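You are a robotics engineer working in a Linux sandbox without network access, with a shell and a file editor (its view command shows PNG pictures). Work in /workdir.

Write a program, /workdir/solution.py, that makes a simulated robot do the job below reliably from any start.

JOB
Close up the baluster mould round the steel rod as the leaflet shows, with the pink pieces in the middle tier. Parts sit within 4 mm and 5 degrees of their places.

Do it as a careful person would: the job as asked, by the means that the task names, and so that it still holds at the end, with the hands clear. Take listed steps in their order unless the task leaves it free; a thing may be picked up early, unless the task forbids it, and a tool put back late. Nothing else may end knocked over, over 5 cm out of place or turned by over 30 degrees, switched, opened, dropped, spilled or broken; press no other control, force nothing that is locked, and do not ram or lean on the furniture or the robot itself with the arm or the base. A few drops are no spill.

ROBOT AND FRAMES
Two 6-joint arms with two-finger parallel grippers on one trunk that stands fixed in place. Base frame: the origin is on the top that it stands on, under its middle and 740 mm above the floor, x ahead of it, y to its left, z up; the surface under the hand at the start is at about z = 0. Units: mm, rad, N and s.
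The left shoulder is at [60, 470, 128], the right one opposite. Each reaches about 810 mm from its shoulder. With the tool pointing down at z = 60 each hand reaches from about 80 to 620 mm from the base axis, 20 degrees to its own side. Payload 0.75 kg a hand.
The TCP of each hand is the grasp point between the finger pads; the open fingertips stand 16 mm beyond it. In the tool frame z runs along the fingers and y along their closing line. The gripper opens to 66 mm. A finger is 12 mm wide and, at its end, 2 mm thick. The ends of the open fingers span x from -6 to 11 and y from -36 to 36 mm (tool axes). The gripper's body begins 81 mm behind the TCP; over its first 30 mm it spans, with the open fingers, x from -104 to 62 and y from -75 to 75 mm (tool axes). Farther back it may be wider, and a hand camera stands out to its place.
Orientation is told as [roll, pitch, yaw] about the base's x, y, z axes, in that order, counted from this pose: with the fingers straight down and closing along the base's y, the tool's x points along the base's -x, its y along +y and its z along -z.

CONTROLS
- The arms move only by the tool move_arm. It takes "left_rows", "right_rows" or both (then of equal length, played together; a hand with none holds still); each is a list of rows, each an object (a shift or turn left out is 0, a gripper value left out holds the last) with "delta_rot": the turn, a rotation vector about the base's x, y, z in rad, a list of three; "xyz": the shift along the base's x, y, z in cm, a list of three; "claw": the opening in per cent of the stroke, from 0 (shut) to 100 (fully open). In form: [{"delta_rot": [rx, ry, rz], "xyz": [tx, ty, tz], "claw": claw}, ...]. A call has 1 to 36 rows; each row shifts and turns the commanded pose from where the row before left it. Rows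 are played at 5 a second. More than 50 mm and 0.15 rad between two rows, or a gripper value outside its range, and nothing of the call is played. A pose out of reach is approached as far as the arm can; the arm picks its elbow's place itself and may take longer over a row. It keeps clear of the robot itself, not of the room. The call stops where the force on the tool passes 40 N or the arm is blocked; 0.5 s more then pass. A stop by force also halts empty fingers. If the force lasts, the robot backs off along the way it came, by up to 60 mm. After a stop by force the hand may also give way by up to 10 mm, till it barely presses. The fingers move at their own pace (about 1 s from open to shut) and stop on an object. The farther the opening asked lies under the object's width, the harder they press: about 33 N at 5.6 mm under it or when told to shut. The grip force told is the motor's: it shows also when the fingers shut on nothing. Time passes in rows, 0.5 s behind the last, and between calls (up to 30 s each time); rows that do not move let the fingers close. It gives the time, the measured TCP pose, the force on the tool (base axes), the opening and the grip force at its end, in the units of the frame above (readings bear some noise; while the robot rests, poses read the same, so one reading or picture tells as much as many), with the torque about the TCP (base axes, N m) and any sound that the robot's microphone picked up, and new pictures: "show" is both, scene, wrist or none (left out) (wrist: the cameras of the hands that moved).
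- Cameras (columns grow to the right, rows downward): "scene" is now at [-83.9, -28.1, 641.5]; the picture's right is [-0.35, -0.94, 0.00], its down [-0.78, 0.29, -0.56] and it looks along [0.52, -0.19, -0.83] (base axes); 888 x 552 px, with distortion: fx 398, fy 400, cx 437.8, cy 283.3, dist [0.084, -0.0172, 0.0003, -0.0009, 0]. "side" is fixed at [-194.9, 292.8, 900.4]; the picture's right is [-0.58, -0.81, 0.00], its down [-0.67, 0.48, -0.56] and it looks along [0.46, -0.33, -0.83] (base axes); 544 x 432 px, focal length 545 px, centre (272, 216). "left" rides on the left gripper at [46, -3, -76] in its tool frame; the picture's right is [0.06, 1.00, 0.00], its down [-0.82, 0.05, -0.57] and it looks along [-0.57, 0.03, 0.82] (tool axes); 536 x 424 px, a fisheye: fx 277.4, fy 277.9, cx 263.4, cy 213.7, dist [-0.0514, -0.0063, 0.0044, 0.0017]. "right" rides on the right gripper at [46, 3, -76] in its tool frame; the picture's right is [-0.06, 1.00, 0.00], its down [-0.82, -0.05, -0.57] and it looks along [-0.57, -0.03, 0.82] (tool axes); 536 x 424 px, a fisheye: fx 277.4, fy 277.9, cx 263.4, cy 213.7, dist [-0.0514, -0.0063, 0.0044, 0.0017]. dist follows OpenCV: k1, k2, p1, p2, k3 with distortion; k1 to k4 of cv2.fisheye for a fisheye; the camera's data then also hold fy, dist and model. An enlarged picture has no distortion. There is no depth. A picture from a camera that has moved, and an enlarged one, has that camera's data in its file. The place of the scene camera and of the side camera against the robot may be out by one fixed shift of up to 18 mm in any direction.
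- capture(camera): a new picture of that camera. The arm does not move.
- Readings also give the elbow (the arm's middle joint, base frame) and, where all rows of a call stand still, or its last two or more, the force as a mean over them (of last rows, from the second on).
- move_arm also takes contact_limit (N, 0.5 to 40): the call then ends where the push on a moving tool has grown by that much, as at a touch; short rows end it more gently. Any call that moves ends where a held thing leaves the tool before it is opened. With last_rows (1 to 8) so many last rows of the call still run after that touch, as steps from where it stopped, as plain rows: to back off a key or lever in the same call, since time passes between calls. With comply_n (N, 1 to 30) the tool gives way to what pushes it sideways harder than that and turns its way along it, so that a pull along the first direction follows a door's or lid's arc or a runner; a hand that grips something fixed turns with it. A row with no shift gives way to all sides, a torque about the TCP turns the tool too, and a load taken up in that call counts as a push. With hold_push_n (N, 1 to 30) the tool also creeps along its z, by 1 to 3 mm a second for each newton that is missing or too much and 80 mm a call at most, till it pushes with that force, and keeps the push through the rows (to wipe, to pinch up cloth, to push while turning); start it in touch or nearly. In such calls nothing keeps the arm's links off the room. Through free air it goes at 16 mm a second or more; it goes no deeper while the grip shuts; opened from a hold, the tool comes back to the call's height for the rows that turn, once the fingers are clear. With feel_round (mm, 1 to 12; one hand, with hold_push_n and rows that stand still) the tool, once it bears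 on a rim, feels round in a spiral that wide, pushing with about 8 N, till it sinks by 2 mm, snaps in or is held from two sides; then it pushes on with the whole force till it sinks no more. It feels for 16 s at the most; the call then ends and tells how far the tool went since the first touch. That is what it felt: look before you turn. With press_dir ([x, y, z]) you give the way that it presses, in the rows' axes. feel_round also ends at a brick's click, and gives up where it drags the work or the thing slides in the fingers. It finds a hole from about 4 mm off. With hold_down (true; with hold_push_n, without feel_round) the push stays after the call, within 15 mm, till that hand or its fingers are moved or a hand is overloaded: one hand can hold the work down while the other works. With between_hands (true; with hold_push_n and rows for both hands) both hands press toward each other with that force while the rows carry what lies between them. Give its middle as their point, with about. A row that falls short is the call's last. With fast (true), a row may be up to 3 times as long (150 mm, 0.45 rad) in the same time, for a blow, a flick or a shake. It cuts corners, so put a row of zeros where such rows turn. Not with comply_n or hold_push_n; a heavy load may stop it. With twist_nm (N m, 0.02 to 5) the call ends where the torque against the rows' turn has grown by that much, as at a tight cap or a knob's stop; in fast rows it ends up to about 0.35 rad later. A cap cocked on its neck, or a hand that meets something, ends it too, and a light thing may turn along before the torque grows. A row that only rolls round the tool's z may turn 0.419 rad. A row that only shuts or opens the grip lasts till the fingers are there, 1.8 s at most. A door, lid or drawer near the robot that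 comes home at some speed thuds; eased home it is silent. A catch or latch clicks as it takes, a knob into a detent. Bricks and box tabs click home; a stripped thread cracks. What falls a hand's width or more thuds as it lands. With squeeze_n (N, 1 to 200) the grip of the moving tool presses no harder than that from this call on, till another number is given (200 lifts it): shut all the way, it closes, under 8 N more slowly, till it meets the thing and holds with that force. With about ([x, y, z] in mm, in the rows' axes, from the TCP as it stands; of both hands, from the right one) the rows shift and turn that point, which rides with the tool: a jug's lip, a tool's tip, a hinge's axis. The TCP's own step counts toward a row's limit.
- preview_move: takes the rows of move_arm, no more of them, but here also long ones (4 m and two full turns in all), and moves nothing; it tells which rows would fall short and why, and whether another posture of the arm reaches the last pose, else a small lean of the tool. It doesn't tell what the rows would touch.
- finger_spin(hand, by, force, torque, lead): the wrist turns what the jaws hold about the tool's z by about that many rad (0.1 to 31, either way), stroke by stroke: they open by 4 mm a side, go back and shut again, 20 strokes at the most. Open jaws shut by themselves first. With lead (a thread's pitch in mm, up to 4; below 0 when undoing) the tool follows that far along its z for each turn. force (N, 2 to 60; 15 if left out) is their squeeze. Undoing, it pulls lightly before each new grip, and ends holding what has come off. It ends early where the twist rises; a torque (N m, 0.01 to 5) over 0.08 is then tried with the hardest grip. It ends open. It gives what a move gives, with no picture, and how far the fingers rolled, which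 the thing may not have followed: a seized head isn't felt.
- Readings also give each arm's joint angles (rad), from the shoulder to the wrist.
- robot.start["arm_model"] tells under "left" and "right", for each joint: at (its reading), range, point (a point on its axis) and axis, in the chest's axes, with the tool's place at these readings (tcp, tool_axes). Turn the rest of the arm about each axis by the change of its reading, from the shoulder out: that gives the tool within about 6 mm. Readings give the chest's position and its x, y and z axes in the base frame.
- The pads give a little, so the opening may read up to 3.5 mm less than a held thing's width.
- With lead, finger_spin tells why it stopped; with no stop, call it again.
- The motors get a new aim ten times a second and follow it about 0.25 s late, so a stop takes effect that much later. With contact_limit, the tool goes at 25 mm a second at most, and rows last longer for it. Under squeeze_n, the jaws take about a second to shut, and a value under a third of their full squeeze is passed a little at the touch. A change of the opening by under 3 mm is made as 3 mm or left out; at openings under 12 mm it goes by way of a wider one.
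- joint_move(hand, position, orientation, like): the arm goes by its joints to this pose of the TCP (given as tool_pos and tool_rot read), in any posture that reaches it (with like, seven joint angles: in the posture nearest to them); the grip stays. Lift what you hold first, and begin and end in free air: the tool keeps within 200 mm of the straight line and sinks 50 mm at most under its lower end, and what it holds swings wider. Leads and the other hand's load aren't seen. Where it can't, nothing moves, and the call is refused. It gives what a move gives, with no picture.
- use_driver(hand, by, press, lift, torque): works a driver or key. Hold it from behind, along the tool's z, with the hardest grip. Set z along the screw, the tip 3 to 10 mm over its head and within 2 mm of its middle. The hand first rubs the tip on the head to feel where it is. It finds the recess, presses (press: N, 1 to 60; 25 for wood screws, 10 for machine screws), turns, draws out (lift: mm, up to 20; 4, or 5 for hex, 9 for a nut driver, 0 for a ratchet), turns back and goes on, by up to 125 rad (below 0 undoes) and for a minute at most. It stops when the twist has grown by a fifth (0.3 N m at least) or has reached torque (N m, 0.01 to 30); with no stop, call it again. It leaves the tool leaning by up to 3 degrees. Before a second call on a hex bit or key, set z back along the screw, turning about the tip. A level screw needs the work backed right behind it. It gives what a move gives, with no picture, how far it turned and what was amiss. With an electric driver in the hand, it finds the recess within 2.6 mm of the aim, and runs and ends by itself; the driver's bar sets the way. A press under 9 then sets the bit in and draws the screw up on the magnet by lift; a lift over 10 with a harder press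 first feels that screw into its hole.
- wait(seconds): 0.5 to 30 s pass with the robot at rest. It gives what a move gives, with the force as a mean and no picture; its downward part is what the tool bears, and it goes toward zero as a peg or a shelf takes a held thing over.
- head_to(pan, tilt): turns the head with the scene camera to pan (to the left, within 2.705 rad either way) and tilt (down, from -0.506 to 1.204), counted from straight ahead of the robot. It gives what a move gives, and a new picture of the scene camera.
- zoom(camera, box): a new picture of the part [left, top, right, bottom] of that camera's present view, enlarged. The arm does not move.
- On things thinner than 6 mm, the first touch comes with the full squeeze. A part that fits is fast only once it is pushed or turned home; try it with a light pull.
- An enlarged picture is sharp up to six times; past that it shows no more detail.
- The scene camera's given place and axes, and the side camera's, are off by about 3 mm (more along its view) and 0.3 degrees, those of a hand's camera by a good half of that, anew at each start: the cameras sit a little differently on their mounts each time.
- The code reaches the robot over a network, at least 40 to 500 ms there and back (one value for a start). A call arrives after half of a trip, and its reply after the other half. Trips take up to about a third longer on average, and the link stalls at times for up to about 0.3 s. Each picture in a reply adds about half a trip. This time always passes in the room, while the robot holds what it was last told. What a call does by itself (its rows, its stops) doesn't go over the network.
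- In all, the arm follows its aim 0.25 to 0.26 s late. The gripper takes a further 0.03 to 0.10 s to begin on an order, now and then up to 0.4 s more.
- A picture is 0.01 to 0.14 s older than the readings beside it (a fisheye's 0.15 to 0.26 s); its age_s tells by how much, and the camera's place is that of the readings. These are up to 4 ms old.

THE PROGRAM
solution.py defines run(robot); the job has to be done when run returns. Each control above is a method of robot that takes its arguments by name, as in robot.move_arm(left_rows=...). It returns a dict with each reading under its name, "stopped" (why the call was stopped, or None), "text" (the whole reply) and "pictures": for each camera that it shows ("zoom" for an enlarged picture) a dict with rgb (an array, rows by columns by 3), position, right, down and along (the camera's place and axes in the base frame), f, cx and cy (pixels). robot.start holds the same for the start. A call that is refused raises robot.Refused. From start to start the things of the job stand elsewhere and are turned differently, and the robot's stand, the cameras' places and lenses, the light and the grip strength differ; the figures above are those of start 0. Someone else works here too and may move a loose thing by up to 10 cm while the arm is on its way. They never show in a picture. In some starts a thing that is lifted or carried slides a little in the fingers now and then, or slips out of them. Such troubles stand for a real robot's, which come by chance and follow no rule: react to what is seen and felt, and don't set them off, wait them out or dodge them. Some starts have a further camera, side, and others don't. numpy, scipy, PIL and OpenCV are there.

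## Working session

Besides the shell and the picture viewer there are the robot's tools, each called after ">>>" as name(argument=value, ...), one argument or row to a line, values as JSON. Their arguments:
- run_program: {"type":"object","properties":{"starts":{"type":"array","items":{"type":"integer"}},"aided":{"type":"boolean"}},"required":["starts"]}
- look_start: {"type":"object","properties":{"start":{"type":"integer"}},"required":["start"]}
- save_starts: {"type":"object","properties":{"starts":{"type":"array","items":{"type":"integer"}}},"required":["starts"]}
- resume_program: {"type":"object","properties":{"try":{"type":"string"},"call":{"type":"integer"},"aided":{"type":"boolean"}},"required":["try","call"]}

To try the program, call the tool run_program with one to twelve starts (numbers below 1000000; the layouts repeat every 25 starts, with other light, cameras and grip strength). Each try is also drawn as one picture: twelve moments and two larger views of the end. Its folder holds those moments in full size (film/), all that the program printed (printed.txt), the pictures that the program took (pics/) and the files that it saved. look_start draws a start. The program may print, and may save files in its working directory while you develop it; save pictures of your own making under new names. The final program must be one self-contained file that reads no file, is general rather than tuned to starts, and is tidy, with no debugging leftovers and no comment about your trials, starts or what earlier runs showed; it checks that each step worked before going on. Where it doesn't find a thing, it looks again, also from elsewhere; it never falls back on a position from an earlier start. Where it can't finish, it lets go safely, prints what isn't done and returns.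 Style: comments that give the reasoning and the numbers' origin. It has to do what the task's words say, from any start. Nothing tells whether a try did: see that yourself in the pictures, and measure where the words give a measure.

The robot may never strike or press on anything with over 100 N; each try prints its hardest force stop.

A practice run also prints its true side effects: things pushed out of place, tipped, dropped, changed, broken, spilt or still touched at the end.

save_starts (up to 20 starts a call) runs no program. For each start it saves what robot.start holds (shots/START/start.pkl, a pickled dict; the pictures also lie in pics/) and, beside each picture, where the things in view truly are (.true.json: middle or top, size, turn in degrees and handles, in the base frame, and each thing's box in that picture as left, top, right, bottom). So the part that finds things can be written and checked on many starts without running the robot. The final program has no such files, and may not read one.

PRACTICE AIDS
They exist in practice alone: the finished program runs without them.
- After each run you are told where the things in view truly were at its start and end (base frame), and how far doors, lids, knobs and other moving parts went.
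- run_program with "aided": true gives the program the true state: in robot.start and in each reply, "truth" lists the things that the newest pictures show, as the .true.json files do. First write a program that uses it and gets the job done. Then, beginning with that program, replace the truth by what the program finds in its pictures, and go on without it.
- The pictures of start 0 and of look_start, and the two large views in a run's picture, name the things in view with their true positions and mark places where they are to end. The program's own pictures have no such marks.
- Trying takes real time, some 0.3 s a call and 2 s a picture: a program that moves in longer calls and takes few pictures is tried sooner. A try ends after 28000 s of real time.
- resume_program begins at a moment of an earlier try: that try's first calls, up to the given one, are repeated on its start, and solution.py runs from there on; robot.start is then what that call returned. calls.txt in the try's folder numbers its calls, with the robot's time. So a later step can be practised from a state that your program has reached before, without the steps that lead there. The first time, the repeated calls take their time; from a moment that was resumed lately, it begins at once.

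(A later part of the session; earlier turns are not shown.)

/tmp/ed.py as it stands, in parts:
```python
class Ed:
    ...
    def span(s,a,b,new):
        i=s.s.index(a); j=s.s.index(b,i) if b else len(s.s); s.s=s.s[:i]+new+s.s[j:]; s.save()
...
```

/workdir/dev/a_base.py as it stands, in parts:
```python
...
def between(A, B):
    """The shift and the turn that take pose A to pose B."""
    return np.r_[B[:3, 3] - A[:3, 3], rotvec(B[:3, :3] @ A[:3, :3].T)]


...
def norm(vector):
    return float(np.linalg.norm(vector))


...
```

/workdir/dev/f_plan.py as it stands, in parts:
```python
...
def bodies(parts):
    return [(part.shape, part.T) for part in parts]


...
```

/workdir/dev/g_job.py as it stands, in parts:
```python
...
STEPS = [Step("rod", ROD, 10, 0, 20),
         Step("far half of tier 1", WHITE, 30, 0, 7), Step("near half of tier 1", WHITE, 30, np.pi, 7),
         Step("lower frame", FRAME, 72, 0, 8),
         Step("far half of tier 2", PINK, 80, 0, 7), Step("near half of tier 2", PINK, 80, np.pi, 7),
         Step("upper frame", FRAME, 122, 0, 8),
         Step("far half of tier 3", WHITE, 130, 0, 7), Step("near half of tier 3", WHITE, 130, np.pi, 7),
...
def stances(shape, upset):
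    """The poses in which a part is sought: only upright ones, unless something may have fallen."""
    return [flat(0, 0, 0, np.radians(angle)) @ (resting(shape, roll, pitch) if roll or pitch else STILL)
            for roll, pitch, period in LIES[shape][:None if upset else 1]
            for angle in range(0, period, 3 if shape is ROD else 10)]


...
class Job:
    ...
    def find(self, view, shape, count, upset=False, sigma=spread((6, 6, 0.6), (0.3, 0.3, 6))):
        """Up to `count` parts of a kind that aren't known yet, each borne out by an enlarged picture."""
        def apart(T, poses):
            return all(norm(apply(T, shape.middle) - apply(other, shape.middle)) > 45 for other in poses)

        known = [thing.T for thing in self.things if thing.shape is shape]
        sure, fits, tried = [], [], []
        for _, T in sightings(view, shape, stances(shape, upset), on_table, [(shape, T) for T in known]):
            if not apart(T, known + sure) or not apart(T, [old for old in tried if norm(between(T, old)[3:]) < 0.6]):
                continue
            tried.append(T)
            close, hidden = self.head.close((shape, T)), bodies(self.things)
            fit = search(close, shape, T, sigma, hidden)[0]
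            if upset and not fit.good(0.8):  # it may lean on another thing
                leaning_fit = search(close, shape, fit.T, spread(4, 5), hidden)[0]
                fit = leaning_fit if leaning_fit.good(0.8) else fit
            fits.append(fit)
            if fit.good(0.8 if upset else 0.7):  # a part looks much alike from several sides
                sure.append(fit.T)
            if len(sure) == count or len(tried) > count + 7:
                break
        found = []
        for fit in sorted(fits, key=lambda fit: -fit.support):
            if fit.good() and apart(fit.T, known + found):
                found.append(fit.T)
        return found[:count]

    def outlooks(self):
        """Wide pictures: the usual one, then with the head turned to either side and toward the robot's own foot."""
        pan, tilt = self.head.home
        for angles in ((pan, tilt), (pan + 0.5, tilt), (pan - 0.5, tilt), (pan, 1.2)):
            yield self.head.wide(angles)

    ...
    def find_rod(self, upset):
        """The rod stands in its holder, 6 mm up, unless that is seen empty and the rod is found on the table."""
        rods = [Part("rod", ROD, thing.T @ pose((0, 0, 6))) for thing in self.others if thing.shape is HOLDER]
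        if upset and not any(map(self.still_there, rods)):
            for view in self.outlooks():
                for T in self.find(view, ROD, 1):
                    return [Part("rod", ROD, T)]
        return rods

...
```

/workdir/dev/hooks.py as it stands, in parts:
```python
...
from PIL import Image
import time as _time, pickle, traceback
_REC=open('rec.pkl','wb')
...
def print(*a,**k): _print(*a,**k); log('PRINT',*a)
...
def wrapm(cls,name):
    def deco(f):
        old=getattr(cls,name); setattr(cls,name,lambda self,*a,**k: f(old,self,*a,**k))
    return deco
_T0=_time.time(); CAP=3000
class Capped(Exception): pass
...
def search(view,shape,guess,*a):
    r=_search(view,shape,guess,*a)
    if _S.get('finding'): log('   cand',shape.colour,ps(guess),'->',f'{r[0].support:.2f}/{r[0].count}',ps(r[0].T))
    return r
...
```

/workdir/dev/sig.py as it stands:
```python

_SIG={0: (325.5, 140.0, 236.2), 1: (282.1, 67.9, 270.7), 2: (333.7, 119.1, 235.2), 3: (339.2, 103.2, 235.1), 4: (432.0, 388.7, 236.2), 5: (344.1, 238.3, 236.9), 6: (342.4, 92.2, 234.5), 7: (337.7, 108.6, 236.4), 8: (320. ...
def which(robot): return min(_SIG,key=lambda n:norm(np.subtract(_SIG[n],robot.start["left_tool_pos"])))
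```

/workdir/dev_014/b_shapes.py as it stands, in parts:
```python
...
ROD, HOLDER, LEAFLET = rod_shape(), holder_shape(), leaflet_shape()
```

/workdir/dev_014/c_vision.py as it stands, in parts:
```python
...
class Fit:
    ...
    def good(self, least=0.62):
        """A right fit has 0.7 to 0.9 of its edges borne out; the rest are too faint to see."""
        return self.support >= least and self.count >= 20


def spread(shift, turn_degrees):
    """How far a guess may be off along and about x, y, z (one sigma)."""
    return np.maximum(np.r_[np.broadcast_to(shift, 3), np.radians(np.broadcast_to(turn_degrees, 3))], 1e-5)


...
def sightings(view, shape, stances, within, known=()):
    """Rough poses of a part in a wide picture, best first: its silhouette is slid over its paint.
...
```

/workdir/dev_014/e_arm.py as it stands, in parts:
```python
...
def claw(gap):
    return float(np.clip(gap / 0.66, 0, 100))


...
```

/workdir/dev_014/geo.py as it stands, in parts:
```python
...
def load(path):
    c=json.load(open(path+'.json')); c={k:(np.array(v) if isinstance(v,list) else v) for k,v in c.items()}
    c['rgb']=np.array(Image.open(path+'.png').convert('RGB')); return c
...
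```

>>> run_program(
  starts=[1,2,4,5],
)

```text
start 1: the program ran to its end; ended at 305 s after 184 calls; force stops 0; side effects: none; picture: runs/015_start1/film.png
truly, at the start (base frame, mm): steel rod middle [531.0, 145.0, 101.0], turned -71.0 degrees; white mould piece middle [168.0, 84.0, 25.0], turned -98.0 degrees; white mould piece middle [422.0, 208.0, 25.0], turned 91.0 degrees; blue frame middle [96.0, -181.0, 8.0], turned 99.0 degrees; pink mould piece middle [255.0, 258.0, 25.0], turned -73.0 degrees; pink mould piece middle [372.0, 75.0, 25.0], turned 127.0 degrees; blue frame middle [320.0, -508.0, 8.0], turned 53.0 degrees; white mould piece middle [245.0, 80.0, 25.0], turned -87.0 degrees; white mould piece middle [341.0, 251.0, 25.0], turned 94.0 degrees; green top plate middle [469.0, -285.0, 10.0], turned -94.0 degrees; pouring spout middle [554.0, -529.0, 19.0], turned -34.0 degrees; rod holder middle [531.0, 145.0, 18.0], turned -71.0 degrees; leaflet middle [647.0, -154.0, 133.0], turned -88.0 degrees
truly, at the end (base frame, mm): steel rod middle [531.0, 145.0, 101.0], turned -71.0 degrees; white mould piece middle [166.0, 86.0, 25.0], turned -100.0 degrees; white mould piece middle [422.0, 208.0, 25.0], turned 91.0 degrees; blue frame middle [96.0, -181.0, 8.0], turned 99.0 degrees; pink mould piece middle [255.0, 258.0, 25.0], turned -73.0 degrees; pink mould piece middle [372.0, 75.0, 25.0], turned 127.0 degrees; blue frame middle [320.0, -508.0, 8.0], turned 53.0 degrees; white mould piece middle [343.0, -99.0, 55.0], turned 90.0 degrees; white mould piece middle [341.0, 251.0, 25.0], turned 94.0 degrees; green top plate middle [469.0, -285.0, 10.0], turned -94.0 degrees; pouring spout middle [554.0, -529.0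, 19.0], turned -34.0 degrees
solution.py:1805: UserWarning: Gimbal lock detected. Setting third angle to zero since it is not possible to uniquely determine all angles.
  old=getattr(cls,name); setattr(cls,name,lambda self,*a,**k: f(old,self,*a,**k))
solution.py:1308: UserWarning: Gimbal lock detected. Setting third angle to zero since it is not possible to uniquely determine all angles.
  fit = search(close, shape, T, sigma, hidden)[0]
OK far half of tier 1
not done: far half of tier 1, far half of tier 1, far half of tier 1
left 3 calls 184 real 461 cpu 58

start 2: the program ran to its end; ended at 289 s after 175 calls; force stops 0; side effects: none; picture: runs/015_start2/film.png
truly, at the start (base frame, mm): steel rod middle [497.0, 216.0, 101.0], turned -53.0 degrees; white mould piece middle [135.0, 11.0, 25.0], turned -101.0 degrees; white mould piece middle [393.0, 199.0, 25.0], turned 95.0 degrees; blue frame middle [123.0, -159.0, 8.0], turned -65.0 degrees; pink mould piece middle [175.0, 170.0, 25.0], turned -121.0 degrees; pink mould piece middle [511.0, -27.0, 25.0], turned 83.0 degrees; blue frame middle [313.0, -425.0, 8.0], turned -143.0 degrees; white mould piece middle [272.0, 84.0, 25.0], turned -82.0 degrees; white mould piece middle [303.0, 260.0, 25.0], turned 95.0 degrees; green top plate middle [477.0, -232.0, 10.0], turned -97.0 degrees; pouring spout middle [602.0, -394.0, 19.0], turned -37.0 degrees; rod holder middle [497.0, 216.0, 18.0], turned -53.0 degrees; leaflet middle [660.0, -123.0, 133.0], turned -88.0 degrees
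truly, at the end (base frame, mm): steel rod middle [497.0, 216.0, 101.0], turned -53.0 degrees; white mould piece middle [135.0, 11.0, 25.0], turned -101.0 degrees; white mould piece middle [393.0, 199.0, 25.0], turned 95.0 degrees; blue frame middle [123.0, -159.0, 8.0], turned -65.0 degrees; pink mould piece middle [342.0, -100.0, 55.0], turned -90.0 degrees; pink mould piece middle [511.0, -27.0, 25.0], turned 83.0 degrees; blue frame middle [313.0, -425.0, 8.0], turned -143.0 degrees; white mould piece middle [272.0, 84.0, 25.0], turned -82.0 degrees; white mould piece middle [303.0, 260.0, 25.0], turned 95.0 degrees; green top plate middle [477.0, -232.0, 10.0], turned -97.0 degrees; pouring spout middle [602.0, -394.0, 19.0], turned -37.0 degrees; rod holder middle [497.0, 216.0, 18.0], turned -53.0 degrees
solution.py:1805: UserWarning: Gimbal lock detected. Setting third angle to zero since it is not possible to uniquely determine all angles.
  old=getattr(cls,name); setattr(cls,name,lambda self,*a,**k: f(old,self,*a,**k))
solution.py:1308: UserWarning: Gimbal lock detected. Setting third angle to zero since it is not possible to uniquely determine all angles.
  fit = search(close, shape, T, sigma, hidden)[0]
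OK far half of tier 1
not done: far half of tier 1
left 1 calls 175 real 432 cpu 46

start 4: the program ran to its end; ended at 221 s after 136 calls; force stops 0; side effects: none; picture: runs/015_start4/film.png
truly, at the start (base frame, mm): steel rod middle [482.0, 307.0, 101.0], turned -88.0 degrees; white mould piece middle [157.0, 144.0, 25.0], turned -93.0 degrees; white mould piece middle [413.0, 364.0, 25.0], turned 89.0 degrees; blue frame middle [275.0, -183.0, 8.0], turned -15.0 degrees; pink mould piece middle [234.0, 323.0, 25.0], turned -101.0 degrees; pink mould piece middle [467.0, 159.0, 25.0], turned 101.0 degrees; blue frame middle [249.0, -396.0, 8.0], turned -161.0 degrees; white mould piece middle [289.0, 187.0, 25.0], turned -78.0 degrees; white mould piece middle [322.0, 360.0, 25.0], turned 79.0 degrees; green top plate middle [466.0, -203.0, 10.0], turned -93.0 degrees; pouring spout middle [473.0, -2.0, 19.0], turned -168.0 degrees; rod holder middle [482.0, 307.0, 18.0], turned -88.0 degrees; drying plaster roundel middle [680.0, 550.0, 13.0], turned -90.0 degrees; leaflet middle [646.0, 63.0, 133.0], turned -93.0 degrees
truly, at the end (base frame, mm): steel rod middle [482.0, 307.0, 101.0], turned -88.0 degrees; white mould piece middle [157.0, 144.0, 25.0], turned -93.0 degrees; white mould piece middle [413.0, 364.0, 25.0], turned 89.0 degrees; blue frame middle [275.0, -183.0, 8.0], turned -15.0 degrees; pink mould piece middle [234.0, 323.0, 25.0], turned -101.0 degrees; pink mould piece middle [467.0, 159.0, 25.0], turned 101.0 degrees; blue frame middle [249.0, -396.0, 8.0], turned -161.0 degrees; white mould piece middle [289.0, 187.0, 25.0], turned -78.0 degrees; white mould piece middle [322.0, 360.0, 25.0], turned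 79.0 degrees; green top plate middle [493.0, -269.0, 10.0], turned -90.0 degrees; pouring spout middle [473.0, -2.0, 19.0], turned -168.0 degrees; rod holder middle [482.0, 307.0, 18.0], turned -88.0 degrees
FAILED RuntimeError('no topple plan')
OK top plate
not done: top plate
left 1 calls 136 real 299 cpu 31

start 5: the program ran to its end; ended at 316 s after 184 calls; force stops 0; side effects: none; picture: runs/015_start5/film.png
truly, at the start (base frame, mm): steel rod middle [501.0, 258.0, 101.0], turned -68.0 degrees; white mould piece middle [166.0, 153.0, 25.0], turned -102.0 degrees; white mould piece middle [398.0, 342.0, 25.0], turned 78.0 degrees; blue frame middle [488.0, -39.0, 8.0], turned 89.0 degrees; pink mould piece middle [173.0, 301.0, 25.0], turned -101.0 degrees; pink mould piece middle [449.0, 145.0, 25.0], turned 89.0 degrees; blue frame middle [260.0, -379.0, 8.0], turned -90.0 degrees; white mould piece middle [322.0, 202.0, 25.0], turned -88.0 degrees; white mould piece middle [316.0, 376.0, 25.0], turned 100.0 degrees; green top plate middle [447.0, -276.0, 10.0], turned -31.0 degrees; pouring spout middle [428.0, -415.0, 19.0], turned -145.0 degrees; rod holder middle [501.0, 258.0, 18.0], turned -68.0 degrees; leaflet middle [662.0, 49.0, 133.0], turned -89.0 degrees
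truly, at the end (base frame, mm): steel rod middle [501.0, 258.0, 101.0], turned -68.0 degrees; white mould piece middle [166.0, 153.0, 25.0], turned -102.0 degrees; white mould piece middle [398.0, 342.0, 25.0], turned 78.0 degrees; blue frame middle [488.0, -39.0, 8.0], turned 89.0 degrees; pink mould piece middle [173.0, 301.0, 25.0], turned -101.0 degrees; pink mould piece middle [449.0, 145.0, 25.0], turned 89.0 degrees; blue frame middle [260.0, -379.0, 8.0], turned -90.0 degrees; white mould piece middle [322.0, 202.0, 25.0], turned -88.0 degrees; white mould piece middle [316.0, 376.0, 25.0], turned 100.0 degrees; green top plate middle [447.0, -276.0, 10.0], turned -31.0 degrees; pouring spout middle [246.0, -200.0, 19.0], turned 165.0 degrees; rod holder middle [501.0, 258.0, 18.0], turned -68.0 degrees
OK spout
not done: spout
left 1 calls 184 real 453 cpu 55
```

```bash
cd /workdir && for s in 1 2 4 5; do echo "== $s"; sed -n '/TOPPLE/,$p' runs/015_start$s/log.txt | grep "TOPPLE\|RECOVER\|SHIFT\|PICK\|cand\|PRINT\|SOUND\|PLACED\|REHEARSE" | sed 's/  */ /g' | cut -c1-190; done
```

```text
== 1
[18 t14] TOPPLE white half
[19 t14] SHIFT to [203.2 -42.2 50. ] r[ 0. 90. 135.] white half right lean28u cost2.0 [229.6 86.4 0.1] r[ -0. 0.1 -86.8] entry (0, 0, 45)
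[61 t90] cand white [207.1 -42.3 50. ] r[ 0. 90. 130.] -> 0.88/450 [205.3 -38.3 50.1] r[-65.7 89.9 68.6]
[61 t90] TOPPLE white half
[62 t90] SHIFT to [187.7 -57.7 43.9] r[-90. -0. 45.] white half left lean90u cost3.6 [170.3 -2.5 50.1] r[-114.3 -89.9 -111.4] entry (0, 0, 45)
[103 t152] cand white [191.9 -56.7 43.9] r[-90. 0. 50.] -> 0.94/328 [186.5 -56.7 43.8] r[-90. -0.1 44.8]
[103 t152] RECOVER white half
[104 t152] SHIFT to [203.2 -37.8 50. ] r[ 0. -90. 45.] white half right lean90u cost4.6 [151.2 -21.3 43.8] r[ -90. 0.1 -135.2] entry (0, 0, 45)
[147 t226] PICK white half right lean28u cost1.7 [202.9 -36.2 50.4] r[114.8 -89.5 -69.7] entry (0, 48, 38)
[183 t299] PLACED far half of tier 1 [ 1. 0.5 -0.2] [-0.1 0. -0.1]
[183 t299] PRINT OK far half of tier 1
[184 t305] PRINT not done: far half of tier 1, far half of tier 1, far half of tier 1
[184 t305] PRINT left 3 calls 184 real 461 cpu 58
== 2
[16 t13] TOPPLE pink half
[17 t13] SHIFT to [167.8 166.8 50. ] r[ 0. 90. 45.] pink half left lean28u cost1.7 [169.2 193.4 -0.4] r[ 0.1 -0.1 -120.4] entry (0, 0, 45)
[56 t77] cand pink [171.6 166.6 50. ] r[ 0. 90. 50.] -> 0.84/422 [168.8 166.2 49.7] r[-128.3 89.9 -83.2]
[56 t77] TOPPLE pink half
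[57 t77] SHIFT to [170. 175. 0.] r[ 90. 0. 180.] pink half left lean90u cost2.4 [204.1 201.7 49.6] r[-51.7 -89.9 96.8] entry (0, 0, 45)
[96 t138] cand pink [171.9 223.5 0. ] r[90. 0. 0.] -> 0.85/470 [171.1 222.9 -0.3] r[89.9 0. -0.6]
[96 t138] RECOVER pink half
[97 t138] SHIFT to [195. 178.1 50. ] r[ 0. -90. 0.] pink half left lean90u cost4.7 [170.6 172.9 -0.3] r[ 90.1 -0. 179.4] entry (0, 0, 45)
[137 t200] PICK pink half left lean36u cost2.9 [147.7 175.4 51.2] r[-79.4 89.2 -79. ] entry (0, 48, 38)
[174 t282] PLACED far half of tier 1 [ 0.4 0. -0. ] [-0.1 0. -0. ]
[174 t282] PRINT OK far half of tier 1
[175 t288] PRINT not done: far half of tier 1
[175 t288] PRINT left 1 calls 175 real 432 cpu 46
== 4
[18 t7] TOPPLE rod
[18 t7] PRINT FAILED RuntimeError('no topple plan')
[18 t7] TOPPLE top plate
[19 t7] SHIFT to [ 490. -200.6 84. ] r[-180. -75. -90.] top plate right lean40d cost2.5 [ 464.3 -214.4 0.1] r[ 0.1 0. -92.7] entry (0, 0, 45)
[64 t92] cand green [ 486.4 -288.5 19.4] r[180. 0. 90.] -> 0.90/403 [ 488.3 -286. 19.5] r[179.8 -0.1 89.9]
[64 t92] RECOVER top plate
[66 t92] SHIFT to [ 490. -219.4 79. ] r[ 0. -75. -90.] top plate right lean135u cost2.7 [ 488.3 -286. 19.5] r[-179.8 0.1 -90.1] entry (0, 0, 45)
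[111 t169] cand green [ 489.8 -282.2 0. ] r[ 0. 0. 90.] -> 0.92/401 [ 491.4 -283.9 0.1] r[-0.1 -0. 89.8]
[112 t169] PICK top plate right lean24u cost0.7 [ 491.4 -283.9 0.1] r[ 0.1 0. -90.2] entry (0, 0, 60)
[136 t221] PRINT OK top plate
[136 t221] PRINT not done: top plate
[136 t221] PRINT left 1 calls 136 real 299 cpu 31
== 5
[18 t13] TOPPLE spout
[19 t13] SHIFT to [ 231.1 -200. 21.8] r[ 0. -84. 180.] spout right lean30u cost2.0 [ 431.4 -414.2 -0.2] r[ 0.1 -0.1 57.9] entry (0, 0, 45)
[59 t93] cand orange [ 271.9 -189.9 21.8] r[ -0. 84. -140.] -> 0.14/227 [ 271.2 -188.6 21.8] r[ -0.1 83.9 -137.5]
[59 t93] cand orange [ 271.2 -188.6 21.8] r[ -0.1 83.9 -137.5] -> 0.15/235 [ 276.3 -187.3 17.5] r[ 5.9 79.1 -130. ]
[60 t93] cand orange [ 229.4 -202.7 21.8] r[ 0. 84. 0.] -> 0.68/168 [ 230.3 -203.1 21.4] r[ 0.1 83.9 1.1]
[60 t93] cand orange [ 230.3 -203.1 21.4] r[ 0.1 83.9 1.1] -> 0.70/170 [ 231.2 -203.6 19.7] r[26. 83. 27.1]
[61 t93] cand orange [ 261.3 -225.5 21.8] r[ -0. 84. 110.] -> 0.19/233 [ 264.8 -225. 21.8] r[ 0.1 84.1 113.4]
[61 t93] cand orange [ 264.8 -225. 21.8] r[ 0.1 84.1 113.4] -> 0.22/233 [ 267.9 -225.5 18.7] r[-62.6 88.6 55.8]
[62 t93] cand orange [ 257.1 -182.5 21.8] r[ 0. 84. -100.] -> 0.20/144 [ 258.9 -184.6 21.8] r[ 0.1 84.1 -105.1]
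[62 t93] cand orange [ 258.9 -184.6 21.8] r[ 0.1 84.1 -105.1] -> 0.23/150 [ 254.8 -183. 24.7] r[ -21.9 87.8 -119.5]
[63 t93] cand orange [ 242.9 -182.7 21.8] r[ -0. 84. -60.] -> 0.22/168 [ 243.9 -179.7 21.7] r[ -0.1 84. -60.9]
[63 t93] cand orange [ 243.9 -179.7 21.7] r[ -0.1 84. -60.9] -> 0.24/167 [ 244.7 -180.5 18.7] r[ -1.4 81. -61.4]
[64 t93] cand orange [ 277.6 -207.2 21.8] r[ 0. 84. 170.] -> 0.20/231 [ 276.6 -206.8 21.7] r[ -0.2 84. 171.4]
[64 t93] cand orange [ 276.6 -206.8 21.7] r[ -0.2 84. 171.4] -> 0.27/235 [ 274.4 -199.4 38. ] r[-175.7 80.4 5.4]
[65 t93] cand orange [ 239. -216.2 21.8] r[ 0. 84. 40.] -> 0.16/150 [ 237.2 -214.6 21.8] r[-0. 84. 33.2]
[65 t93] cand orange [ 237.2 -214.6 21.8] r[-0. 84. 33.2] -> 0.18/150 [ 235.7 -215.7 21.1] r[ 3.2 80.7 32.6]
[66 t93] cand orange [ 264.1 -207.1 38. ] r[180. 0. 0.] -> 0.15/214 [ 263.5 -206.7 38. ] r[179.9 -0. 1.6]
[66 t93] cand orange [ 263.5 -206.7 38. ] r[179.9 -0. 1.6] -> 0.24/202 [ 259.2 -203.3 34.1] r[169.3 -7.6 3.4]
[67 t93] cand orange [ 253.9 -201. 0. ] r[0. 0. 0.] -> 0.14/230 [ 252.9 -198.2 -0. ] r[ 0. -0.1 0.3]
[67 t93] cand orange [ 252.9 -198.2 -0. ] r[ 0. -0.1 0.3] -> 0.16/233 [ 254.6 -201. 0.6] r[-3.2 -2.2 1.4]
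[67 t93] TOPPLE spout
[68 t93] SHIFT to [ 250. -200. 38.] r[-180. 0. -135.] spout right lean127u cost3.8 [ 230.3 -203.1 21.4] r[ -0.1 -83.9 -178.9] entry (0, 0, 45)
[106 t168] cand orange [ 246. -171.3 21.8] r[ 0. 84. -100.] -> 0.24/109 [ 249.2 -176.5 21.8] r[ 0.1 84. -109.9]
[106 t168] cand orange [ 249.2 -176.5 21.8] r[ 0.1 84. -109.9] -> 0.28/204 [ 248.7 -175.2 21.6] r[ 10.5 85.4 -104.6]
[107 t168] cand orange [ 232.3 -212.5 21.8] r[-0. 84. 60.] -> 0.24/204 [ 227.9 -214.4 21.8] r[ 0.1 84. 56.3]
[107 t168] cand orange [ 227.9 -214.4 21.8] r[ 0.1 84. 56.3] -> 0.24/228 [ 228.2 -211. 28. ] r[-5. 77.8 62.7]
[108 t168] cand orange [ 258.7 -179.7 21.8] r[ -0. 84. -140.] -> 0.20/236 [ 260.1 -181.8 21.7] r[ 0.1 84. -145.5]
[108 t168] cand orange [ 260.1 -181.8 21.7] r[ 0.1 84. -145.5] -> 0.21/236 [ 261.9 -182.9 18.9] r[ 1.2 83.3 -145.4]
[109 t168] cand orange [ 222.6 -200.6 21.8] r[-0. 84. 20.] -> 0.26/168 [ 220. -198.6 21.7] r[ 0.6 84. 16.3]
[109 t168] cand orange [ 220. -198.6 21.7] r[ 0.6 84. 16.3] -> 0.27/170 [ 220.9 -198.9 21.1] r[-22.3 86.2 -7. ]
[110 t168] cand orange [ 266.2 -195.9 21.8] r[ 0. 84. 180.] -> 0.23/234 [ 265.6 -197.1 21.8] r[ -0. 84.1 -176.9]
[110 t168] cand orange [ 265.6 -197.1 21.8] r[ -0. 84.1 -176.9] -> 0.24/234 [ 266.6 -198. 20. ] r[ 9.3 83.7 -168.4]
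[111 t168] cand orange [ 226.7 -177.6 21.8] r[ 0. 84. -50.] -> 0.26/168 [ 226.3 -178.4 21.8] r[ 0. 84. -49.8]
[111 t168] cand orange [ 226.3 -178.4 21.8] r[ 0. 84. -49.8] -> 0.26/169 [ 226.4 -178.5 21.5] r[ -8.2 83.7 -57.8]
[112 t168] cand orange [ 254.6 -215. 21.8] r[ 0. 84. 120.] -> 0.21/235 [ 259.6 -211.3 22. ] r[ -0.3 84.2 134.3]
[112 t168] cand orange [ 259.6 -211.3 22. ] r[ -0.3 84.2 134.3] -> 0.23/231 [ 259.5 -211.2 22.8] r[-24.2 84.7 110.3]
[113 t168] cand orange [ 250.3 -200.1 38. ] r[180. 0. 0.] -> 0.73/223 [ 249.3 -199.9 37.6] r[179.9 -0.2 -0.6]
[113 t168] cand orange [ 249.3 -199.9 37.6] r[179.9 -0.2 -0.6] -> 0.74/222 [ 249.6 -200.1 36.7] r[179.8 -0.4 -1.4]
[114 t168] cand orange [ 242.6 -189.9 0. ] r[0. 0. 0.] -> 0.20/232 [ 241.3 -194.2 -0. ] r[-0.1 -0. -5.1]
[114 t168] cand orange [ 241.3 -194.2 -0. ] r[-0.1 -0. -5.1] -> 0.30/241 [ 248.2 -194.5 -2.2] r[ 4.3 -12.7 -8.6]
[114 t168] RECOVER spout
[116 t168] SHIFT to [ 268.9 -200. 21.8] r[ -0. -84. -0.] spout right lean143d cost6.4 [ 249.3 -199.9 37.6] r[179.9 -0.1 29.4] entry (0, 0, 45)
[157 t251] cand orange [ 236.2 -172.1 21.8] r[ -0. 84. -70.] -> 0.24/168 [ 236.1 -173.5 22. ] r[ 0.1 84.1 -66. ]
[157 t251] cand orange [ 236.1 -173.5 22. ] r[ 0.1 84.1 -66. ] -> 0.25/169 [ 235.5 -172.9 23.6] r[-10.7 84.9 -77. ]
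[158 t251] cand orange [ 240.4 -215.2 21.8] r[ 0. 84. 80.] -> 0.20/236 [ 239.7 -213.8 21.8] r[ 0.3 84.1 80.5]
[158 t251] cand orange [ 239.7 -213.8 21.8] r[ 0.3 84.1 80.5] -> 0.24/233 [ 242.5 -214.8 17.2] r[-9.8 79.5 74.3]
[159 t251] cand orange [ 267.8 -198.1 21.8] r[ 0. 84. 170.] -> 0.82/232 [ 268.1 -195.8 21.5] r[ -0.1 84.2 176.3]
[160 t251] PICK spout right lean30u cost3.1 [ 268.1 -195.8 21.5] r[ 0.1 -84.2 -3.7] entry (0, 0, 50.5)
[184 t315] PRINT OK spout
[184 t315] PRINT not done: spout
[184 t315] PRINT left 1 calls 184 real 453 cpu 55
```

View /workdir/runs/015_start4/film.png

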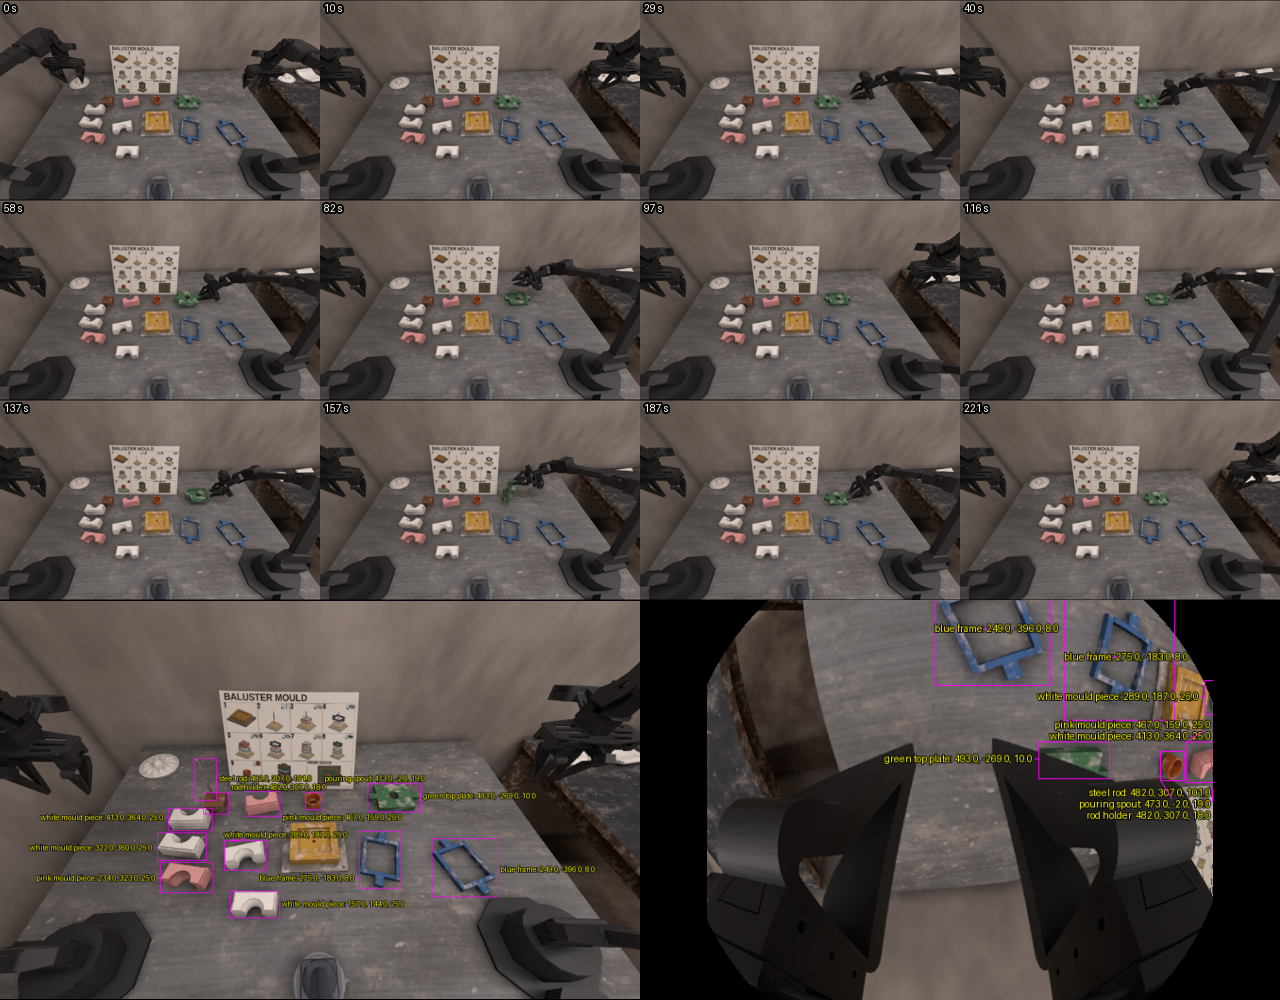

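```bash
cd /workdir && python3 - <<'EOF'
exec(open('/workdir/dev/ed.txt').read())
g=Ed('g_job.py')
g.span('        known = [thing.T for thing in self.things if thing.shape is shape]','    def outlooks','''        # A fallen part looks much alike from several sides, so more guesses are tried, and a better fit is asked.
        tries, angle, enough = (count + 29, 0.3, 0.8) if upset else (count + 7, 0.6, 0.7)
        known, hidden = [thing.T for thing in self.things if thing.shape is shape], bodies(self.things)
        sure, fits, tried = [], [], []
        for _, T in sightings(view, shape, stances(shape, upset), on_table, [(shape, T) for T in known]):
            if not apart(T, known + sure + [old for old in tried if norm(between(T, old)[3:]) < angle]):
                continue
            tried.append(T)
            close = self.head.close((shape, T))
            fit = search(close, shape, T, sigma, hidden)[0]
            if upset and 0.3 < fit.support < enough:  # it may lean on another thing
                askew = search(close, shape, fit.T, spread(4, 5), hidden)[0]
                fit = askew if askew.good(max(fit.support + 0.1, 0.75)) else fit
            fits.append(fit)
            sure += [fit.T] * int(fit.good(enough))
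            if len(sure) == count or len(tried) == tries:
                break
        found = []
        for fit in sorted(fits, key=lambda fit: -fit.support):
            if fit.good() and apart(fit.T, known + found):
                found.append(fit.T)
        return found[:count]

''')
g.rep("for T in self.find(view, ROD, 1):","for T in self.find(view, ROD, 1, True):")
Ed('hooks.py').rep("import time as _time,","import warnings; warnings.simplefilter('ignore')\nimport time as _time,")
Ed('hooks.py').rep("CAP=3000","CAP=4500")
EOF
cat > dev/t2.py <<'EOF'


# ---- practice: open the fingers in mid-carry, to exercise the recovery
_D={'todo':None,'now':None}
@wrapm(Fitting,'carry_out')
def _(old,self):
    if _D['todo'] is None: _D['todo']=dict(DROPS[which(self.job.head.robot)])
    _D['now']=_D['todo'].pop(STEPS.index(self.step),None); old(self)
@wrapm(Arm,'send')
def _(old,self,rows,command,**o):
    f=_D['now']
    if f is not None and self.load and len(rows)>3:
        if f>1: _D['now']=f-1
        else:
            _D['now']=None; k=int(f*max(len(rows)-5,0)); rows=[dict(r) for r in rows]+[{}]*min(5,36-len(rows)); rows[k]['claw']=min(100,claw(self.opening+14)); rows[min(k+4,len(rows)-1)]['claw']=0
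            print('DROP',self.load.name,'at',np.round(self.read[:3,3]+10*np.sum([r.get('xyz',[0,0,0]) for r in rows[:k+1]],0)))
    return old(self,rows,command,**o)
DROPS={1:{0:.35,4:.3,7:.6,10:.4},2:{1:.5,3:.5,5:.15,8:.3,9:.4},4:{2:.3,4:.7,6:.3,8:.8,10:.7},6:{0:.7,2:.75,5:.5,7:.2,9:.7}}
EOF
./build.sh dev/hooks.py dev/sig.py dev/t2.py
```

```text
1951 solution.py
```

>>> run_program(
  starts=[1,2,4,6],
)

```text
start 1: the program ran to its end; ended at 263 s after 395 calls; force stops 0; side effects: none; picture: runs/016_start1/film.png
truly, at the start (base frame, mm): steel rod middle [531.0, 145.0, 101.0], turned -71.0 degrees; white mould piece middle [168.0, 84.0, 25.0], turned -98.0 degrees; white mould piece middle [422.0, 208.0, 25.0], turned 91.0 degrees; blue frame middle [96.0, -181.0, 8.0], turned 99.0 degrees; pink mould piece middle [255.0, 258.0, 25.0], turned -73.0 degrees; pink mould piece middle [372.0, 75.0, 25.0], turned 127.0 degrees; blue frame middle [320.0, -508.0, 8.0], turned 53.0 degrees; white mould piece middle [245.0, 80.0, 25.0], turned -87.0 degrees; white mould piece middle [341.0, 251.0, 25.0], turned 94.0 degrees; green top plate middle [469.0, -285.0, 10.0], turned -94.0 degrees; pouring spout middle [554.0, -529.0, 19.0], turned -34.0 degrees; rod holder middle [531.0, 145.0, 18.0], turned -71.0 degrees; leaflet middle [647.0, -154.0, 133.0], turned -88.0 degrees
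truly, at the end (base frame, mm): steel rod middle [453.0, -29.0, 4.0], turned 155.0 degrees; white mould piece middle [168.0, 84.0, 25.0], turned -98.0 degrees; white mould piece middle [422.0, 208.0, 25.0], turned 91.0 degrees; blue frame middle [96.0, -181.0, 8.0], turned 99.0 degrees; pink mould piece middle [255.0, 258.0, 25.0], turned -73.0 degrees; pink mould piece middle [372.0, 75.0, 25.0], turned 127.0 degrees; blue frame middle [320.0, -508.0, 8.0], turned 53.0 degrees; white mould piece middle [245.0, 80.0, 25.0], turned -87.0 degrees; white mould piece middle [341.0, 251.0, 25.0], turned 94.0 degrees; green top plate middle [469.0, -285.0, 10.0], turned -94.0 degrees; pouring spout middle [554.0, -529.0, 19.0], turned -34.0 degrees
DROP rod at [478.  57. 128.]
setback: it left the fingers
setback: the rod isn't where it should be
setback: no arm can take the rod
setback: no arm can take the rod
setback: no arm can take the rod
setback: no arm can take the rod
setback: no arm can take the rod
setback: no arm can take the rod
not done: rod, far half of tier 1, near half of tier 1, lower frame, far half of tier 2, near half of tier 2, upper frame, far half of tier 3, near half of tier 3, top plate, spout
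left 11 calls 395 real 640 cpu 130

start 2: the program ran to its end; ended at 566 s after 395 calls; force stops 0; side effects: none; picture: runs/016_start2/film.png
truly, at the start (base frame, mm): steel rod middle [497.0, 216.0, 101.0], turned -53.0 degrees; white mould piece middle [135.0, 11.0, 25.0], turned -101.0 degrees; white mould piece middle [393.0, 199.0, 25.0], turned 95.0 degrees; blue frame middle [123.0, -159.0, 8.0], turned -65.0 degrees; pink mould piece middle [175.0, 170.0, 25.0], turned -121.0 degrees; pink mould piece middle [511.0, -27.0, 25.0], turned 83.0 degrees; blue frame middle [313.0, -425.0, 8.0], turned -143.0 degrees; white mould piece middle [272.0, 84.0, 25.0], turned -82.0 degrees; white mould piece middle [303.0, 260.0, 25.0], turned 95.0 degrees; green top plate middle [477.0, -232.0, 10.0], turned -97.0 degrees; pouring spout middle [602.0, -394.0, 19.0], turned -37.0 degrees; rod holder middle [497.0, 216.0, 18.0], turned -53.0 degrees; leaflet middle [660.0, -123.0, 133.0], turned -88.0 degrees
truly, at the end (base frame, mm): steel rod middle [317.0, -97.0, 105.0], turned -62.0 degrees; white mould piece middle [343.0, -100.0, 55.0], turned -90.0 degrees; white mould piece middle [299.0, -100.0, 55.0], turned 90.0 degrees; blue frame middle [321.0, -100.0, 80.0], turned -90.0 degrees; pink mould piece middle [344.0, -101.0, 105.0], turned -90.0 degrees; pink mould piece middle [506.0, -86.0, 22.0], turned 18.0 degrees; blue frame middle [313.0, -425.0, 8.0], turned -143.0 degrees; white mould piece middle [282.0, 63.0, 22.0], turned 46.0 degrees; white mould piece middle [303.0, 260.0, 25.0], turned 95.0 degrees; green top plate middle [477.0, -232.0, 10.0], turned -97.0 degrees; pouring spout middle [602.0, -394.0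, 19.0], turned -37.0 degrees; rod holder middle [499.0, 215.0, 18.0], turned -53.0 degrees
DROP white half at [314.  67. 297.]
setback: it left the fingers
DROP frame at [ 221. -230.  203.]
setback: it left the fingers
DROP pink half at [502. -71. 181.]
setback: it left the fingers
setback: no arm can take the near half of tier 2
setback: no arm can take the near half of tier 2
setback: no arm can take the near half of tier 2
setback: no arm can take the near half of tier 2
setback: no arm can take the near half of tier 2
setback: no arm can take the near half of tier 2
setback: no arm can take the near half of tier 2
not done: near half of tier 2, upper frame, far half of tier 3, near half of tier 3, top plate, spout
left 6 calls 395 real 916 cpu 100

start 4: the program ran to its end; ended at 645 s after 431 calls; force stops 0; side effects: none; picture: runs/016_start4/film.png
truly, at the start (base frame, mm): steel rod middle [482.0, 307.0, 101.0], turned -88.0 degrees; white mould piece middle [157.0, 144.0, 25.0], turned -93.0 degrees; white mould piece middle [413.0, 364.0, 25.0], turned 89.0 degrees; blue frame middle [275.0, -183.0, 8.0], turned -15.0 degrees; pink mould piece middle [234.0, 323.0, 25.0], turned -101.0 degrees; pink mould piece middle [467.0, 159.0, 25.0], turned 101.0 degrees; blue frame middle [249.0, -396.0, 8.0], turned -161.0 degrees; white mould piece middle [289.0, 187.0, 25.0], turned -78.0 degrees; white mould piece middle [322.0, 360.0, 25.0], turned 79.0 degrees; green top plate middle [466.0, -203.0, 10.0], turned -93.0 degrees; pouring spout middle [473.0, -2.0, 19.0], turned -168.0 degrees; rod holder middle [482.0, 307.0, 18.0], turned -88.0 degrees; drying plaster roundel middle [680.0, 550.0, 13.0], turned -90.0 degrees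; leaflet middle [646.0, 63.0, 133.0], turned -93.0 degrees
truly, at the end (base frame, mm): steel rod middle [323.0, -2.0, 105.0], turned -89.0 degrees; white mould piece middle [157.0, 144.0, 25.0], turned -93.0 degrees; white mould piece middle [379.0, 291.0, 22.0], turned 115.0 degrees; blue frame middle [321.0, 0.0, 80.0], turned -89.0 degrees; pink mould piece middle [466.0, 1.0, 22.0], turned -122.0 degrees; pink mould piece middle [342.0, 0.0, 105.0], turned -89.0 degrees; blue frame middle [249.0, -396.0, 8.0], turned -161.0 degrees; white mould piece middle [343.0, -1.0, 55.0], turned -90.0 degrees; white mould piece middle [299.0, -1.0, 55.0], turned 90.0 degrees; green top plate middle [466.0, -203.0, 10.0], turned -93.0 degrees; pouring spout middle [502.0, -93.0, 19.0], turned -104.0 degrees; rod holder middle [481.0, 307.0, 18.0], turned -88.0 degrees
DROP white half at [377. 317. 135.]
setback: it left the fingers
setback: the white half isn't where it should be
DROP pink half at [447.  69. 184.]
setback: it left the fingers
setback: no arm can take the near half of tier 2
setback: no arm can take the near half of tier 2
setback: no arm can take the near half of tier 2
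setback: no arm can take the near half of tier 2
setback: no arm can take the near half of tier 2
setback: no arm can take the near half of tier 2
setback: no arm can take the near half of tier 2
setback: no arm can take the near half of tier 2
not done: near half of tier 2, upper frame, far half of tier 3, near half of tier 3, top plate, spout
left 6 calls 431 real 996 cpu 102

start 6: the program ran to its end; ended at 113 s after 190 calls; force stops 0; side effects: none; picture: runs/016_start6/film.png
truly, at the start (base frame, mm): steel rod middle [504.0, 141.0, 101.0], turned -100.0 degrees; white mould piece middle [186.0, -25.0, 25.0], turned -86.0 degrees; white mould piece middle [398.0, 254.0, 25.0], turned 113.0 degrees; blue frame middle [97.0, -212.0, 8.0], turned -66.0 degrees; pink mould piece middle [116.0, 159.0, 25.0], turned -107.0 degrees; pink mould piece middle [509.0, 15.0, 25.0], turned 99.0 degrees; blue frame middle [246.0, -441.0, 8.0], turned -175.0 degrees; white mould piece middle [259.0, 103.0, 25.0], turned -117.0 degrees; white mould piece middle [316.0, 254.0, 25.0], turned 87.0 degrees; green top plate middle [436.0, -271.0, 10.0], turned -175.0 degrees; pouring spout middle [362.0, -555.0, 19.0], turned 155.0 degrees; rod holder middle [504.0, 141.0, 18.0], turned -100.0 degrees; leaflet middle [663.0, -11.0, 133.0], turned -90.0 degrees
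truly, at the end (base frame, mm): steel rod middle [493.0, -152.0, 4.0], turned -45.0 degrees; white mould piece middle [186.0, -25.0, 25.0], turned -86.0 degrees; white mould piece middle [398.0, 254.0, 25.0], turned 113.0 degrees; blue frame middle [97.0, -212.0, 8.0], turned -66.0 degrees; pink mould piece middle [116.0, 159.0, 25.0], turned -107.0 degrees; pink mould piece middle [509.0, 15.0, 25.0], turned 99.0 degrees; blue frame middle [246.0, -441.0, 8.0], turned -175.0 degrees; white mould piece middle [259.0, 103.0, 25.0], turned -117.0 degrees; white mould piece middle [316.0, 254.0, 25.0], turned 87.0 degrees; green top plate middle [436.0, -272.0, 10.0], turned -175.0 degrees; pouring spout middle [362.0, -555.0, 19.0], turned 155.0 degrees
DROP rod at [379. -30. 139.]
setback: it left the fingers
setback: no arm can take the rod
setback: no arm can take the rod
setback: no arm can take the rod
setback: no arm can take the rod
setback: no arm can take the rod
setback: no arm can take the rod
setback: no arm can take the rod
not done: rod, far half of tier 1, near half of tier 1, lower frame, far half of tier 2, near half of tier 2, upper frame, far half of tier 3, near half of tier 3, top plate, spout
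left 11 calls 190 real 318 cpu 45
```

```bash
cd /workdir && for s in 2 4; do grep -B4 "PLACED rod" runs/016_start$s/log.txt | sed 's/  */ /g' | cut -c1-200; done; for s in 1 6; do echo == $s; sed -n '/DROP/,$p' runs/016_start$s/log.txt | grep -v "cand" | sed 's/  */ /g' | cut -c1-170 | head -14;  grep "cand steel" runs/016_start$s/log.txt | sed 's/  */ /g' | head -3; done; echo; for s in 2 4; do grep STOCK runs/016_start$s/log.txt | tail -1 | sed 's/  */ /g'; grep -c REHEARSE runs/016_start$s/log.txt;  ls runs/016_start$s/cp* | tail -1; done; ls runs/016_start[16]/cp*
```

```text
[62 t90] see x1 0.1s m0.84 84/135 81/176 90/336 dh [ 0.4 0.2 0.1 0. -0. -0.1] in[-0.4 1.4 0.9 0. -0.2 0.3] OFF[ 0. -0.1 -0.5][ 0.1 0.2 -0.1]
[64 t94] grip 26.9
[65 t97] move 1 [1.1 0.4]
[67 t98] see x11 1.4s m0.86 84/184 87/195 91/399 dh [ 0.1 0.5 -0.7 0.1 0.1 0. ] REST[ 0.3 -0.3 -0.6][-2.1 -2. 0.1]
[67 t98] PLACED rod [ 0.3 -0.3 -0.6] [-2.1 -2. 0.1]
[64 t95] see x1 0.1s m0.84 89/141 79/175 89/304 dh [ 0.1 -0.5 0.1 -0. 0.1 0. ] in[-0.6 0.4 -0. -0.1 1. -0. ] OFF[-0.3 -0.2 1.6][0.2 0.1 0.1]
[66 t99] grip 26.9
[67 t102] move 1 [2.7 0.2]
[69 t103] see x11 1.3s m0.87 84/182 86/195 94/316 dh [ 0.1 0.9 -0.3 -0.1 0.1 0.4] REST[-0.6 0.2 0.2][ 1.3 1.5 -0.1]
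[69 t103] PLACED rod [-0.6 0.2 0.2] [ 1.3 1.5 -0.1]
== 1
[44 t51] PRINT DROP rod at [478. 57. 128.]
[45 t58] PRINT setback: it left the fingers
[46 t60] move 1 [1.2 0.1]
[47 t67] travel left miss [0.1 0.6 6.5] q [0.0, -0.16, 1.56, -0.0, 1.72, 0.0]
[59 t67] TRACE rod lost [325.8 -92.7 10. ] r[ 0. 0. -90.2]
[61 t67] there? rod False 0.03/185
[185 t67] STOCK leaflet [ 566. -137.6 -0. ] -90 | rod holder [537.3 152.1 -0. ] 19 | white half [152.6 95.5 -0. ] -99 | white half [369.3 259.3 0.3] 93 | white half [450.
[186 t67] choose 0.6s
[186 t67] PICK rod left lean50d cost1.7 [537.3 152.1 6. ] r[-0.1 -0.1 78.6] entry (0, 0, 58)
[188 t156] travel left miss [-4.1 1.1 1.8] q [-0.22, 0.85, 0.95, -0.87, 1.43, 1.72]
[190 t157] see x11 1.4s m0.40 23/172 1/185 74/153 68/152 dh [ 3. 0.4 3.4 -0.4 0.7 -0.4] off[10.3 57.7 53.4 -0.6 0.4 -0.6] moved[-1.1 0.5 -0. ]
[190 t157] PRINT setback: the rod isn't where it should be
[191 t165] travel left miss [ 0.4 -2.2 3.7] q [-0.0, -0.16, 1.56, -0.01, 1.72, -0.0]
[203 t165] there? rod False 0.03/185
[63 t67] cand steel [ 123.7 -710.8 4. ] r[ 0. 90. 93.] -> 0.34/229 [ 123.4 -711.1 4. ] r[-170.3 90. -78.5]
[63 t67] cand steel [ 123.4 -711.1 4. ] r[-170.3 90. -78.5] -> 0.41/230 [ 124.5 -712.1 0. ] r[-0.6 86.7 92.1]
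[64 t67] cand steel [ 68.8 -651.1 4. ] r[ 0. 90. 96.] -> 0.24/229 [ 76.2 -647.8 4. ] r[-159.3 90. -66.8]
== 6
[44 t48] PRINT DROP rod at [379. -30. 139.]
[45 t55] PRINT setback: it left the fingers
[46 t57] move 1 [1.9 0.3]
[47 t64] travel left miss [-2.3 -1. 4.4] q [0.0, -0.17, 1.57, -0.01, 1.72, -0.0]
[59 t64] TRACE rod lost [314.8 -92.6 10. ] r[ 0. 0. -89.9]
[61 t64] there? rod False 0.07/185
[111 t64] STOCK leaflet [572. -10.9 -0. ] -90 | rod holder [497.9 149. -0. ] 81 | white half [412.1 270.6 0.1] 113 | white half [158.6 -19.6 0.2] -86 | white half [233.8 
[111 t64] PRINT setback: no arm can take the rod
[124 t64] there? rod True 0.67/182
[125 t64] STOCK leaflet [572. -10.9 -0. ] -90 | rod holder [497.9 149. -0. ] 81 | white half [412.1 270.6 0.1] 113 | white half [158.6 -19.6 0.2] -86 | white half [233.8 
[125 t64] PRINT setback: no arm can take the rod
[137 t64] there? rod True 0.66/183
[138 t64] STOCK leaflet [572. -10.9 -0. ] -90 | rod holder [497.9 149. -0. ] 81 | white half [412.1 270.6 0.1] 113 | white half [158.6 -19.6 0.2] -86 | white half [233.8 
[138 t64] PRINT setback: no arm can take the rod
[63 t64] cand steel [ 60.5 -656.5 4. ] r[ 0. 90. 96.] -> 0.19/229 [ 67.8 -661.7 4. ] r[-22.3 90. 68.7]
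[64 t64] cand steel [ 44.4 -791.4 4. ] r[ 0. 90. 84.] -> 0.42/229 [ 43.9 -796.5 4.1] r[180. 89.9 -96.4]
[64 t64] cand steel [ 43.9 -796.5 4.1] r[180. 89.9 -96.4] -> 0.43/229 [ 41.5 -798.3 10.5] r[177.6 87. -99.8]

[395 t540] STOCK leaflet [ 556.6 -123.4 -0. ] -80 | rod holder [509.3 229.6 0.1] 37 | white half [337.2 274.7 -0.6] 95 | frame [ 329.4 -412.1 0.7] 37 | top plate [ 491.9 -217.8 0.6] 83 | spout [ 619.4 -379.5 0. ] -1 | white half [277.4 93.9 0.1] 46 TILT [-0. 1. 0.] | pink half [528.1 -95.2 44. ] 18 TILT [-0. -1. -0.] | base [334.5 -86.7 0. ] -90
0
runs/016_start2/cp0395.gz
[431 t604] STOCK leaflet [559.7 49.1 -0. ] -90 | rod holder [478.6 295.2 0.1] 2 | white half [132.3 132.6 -0.4] -92 | frame [ 246.9 -407.8 0.1] 19 | top plate [ 464.3 -214.4 0.1] 87 | white half [398.5 289.6 43.8] 115 TILT [ 0. -1. -0.] | pink half [484.9 -23.4 43.8] 58 TILT [-0. -1. -0.] | spout [ 499.9 -104.5 -0.2] -0 | base [317.3 -11.8 0. ] -90
0
runs/016_start4/cp0431.gz
runs/016_start1/cp0029.gz
runs/016_start1/cp0044.gz
runs/016_start1/cp0185.gz
runs/016_start1/cp0329.gz
runs/016_start1/cp0343.gz
runs/016_start1/cp0356.gz
runs/016_start1/cp0369.gz
runs/016_start1/cp0382.gz
runs/016_start1/cp0395.gz
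runs/016_start6/cp0029.gz
runs/016_start6/cp0044.gz
runs/016_start6/cp0111.gz
runs/016_start6/cp0125.gz
runs/016_start6/cp0138.gz
runs/016_start6/cp0151.gz
runs/016_start6/cp0164.gz
runs/016_start6/cp0177.gz
runs/016_start6/cp0190.gz
```

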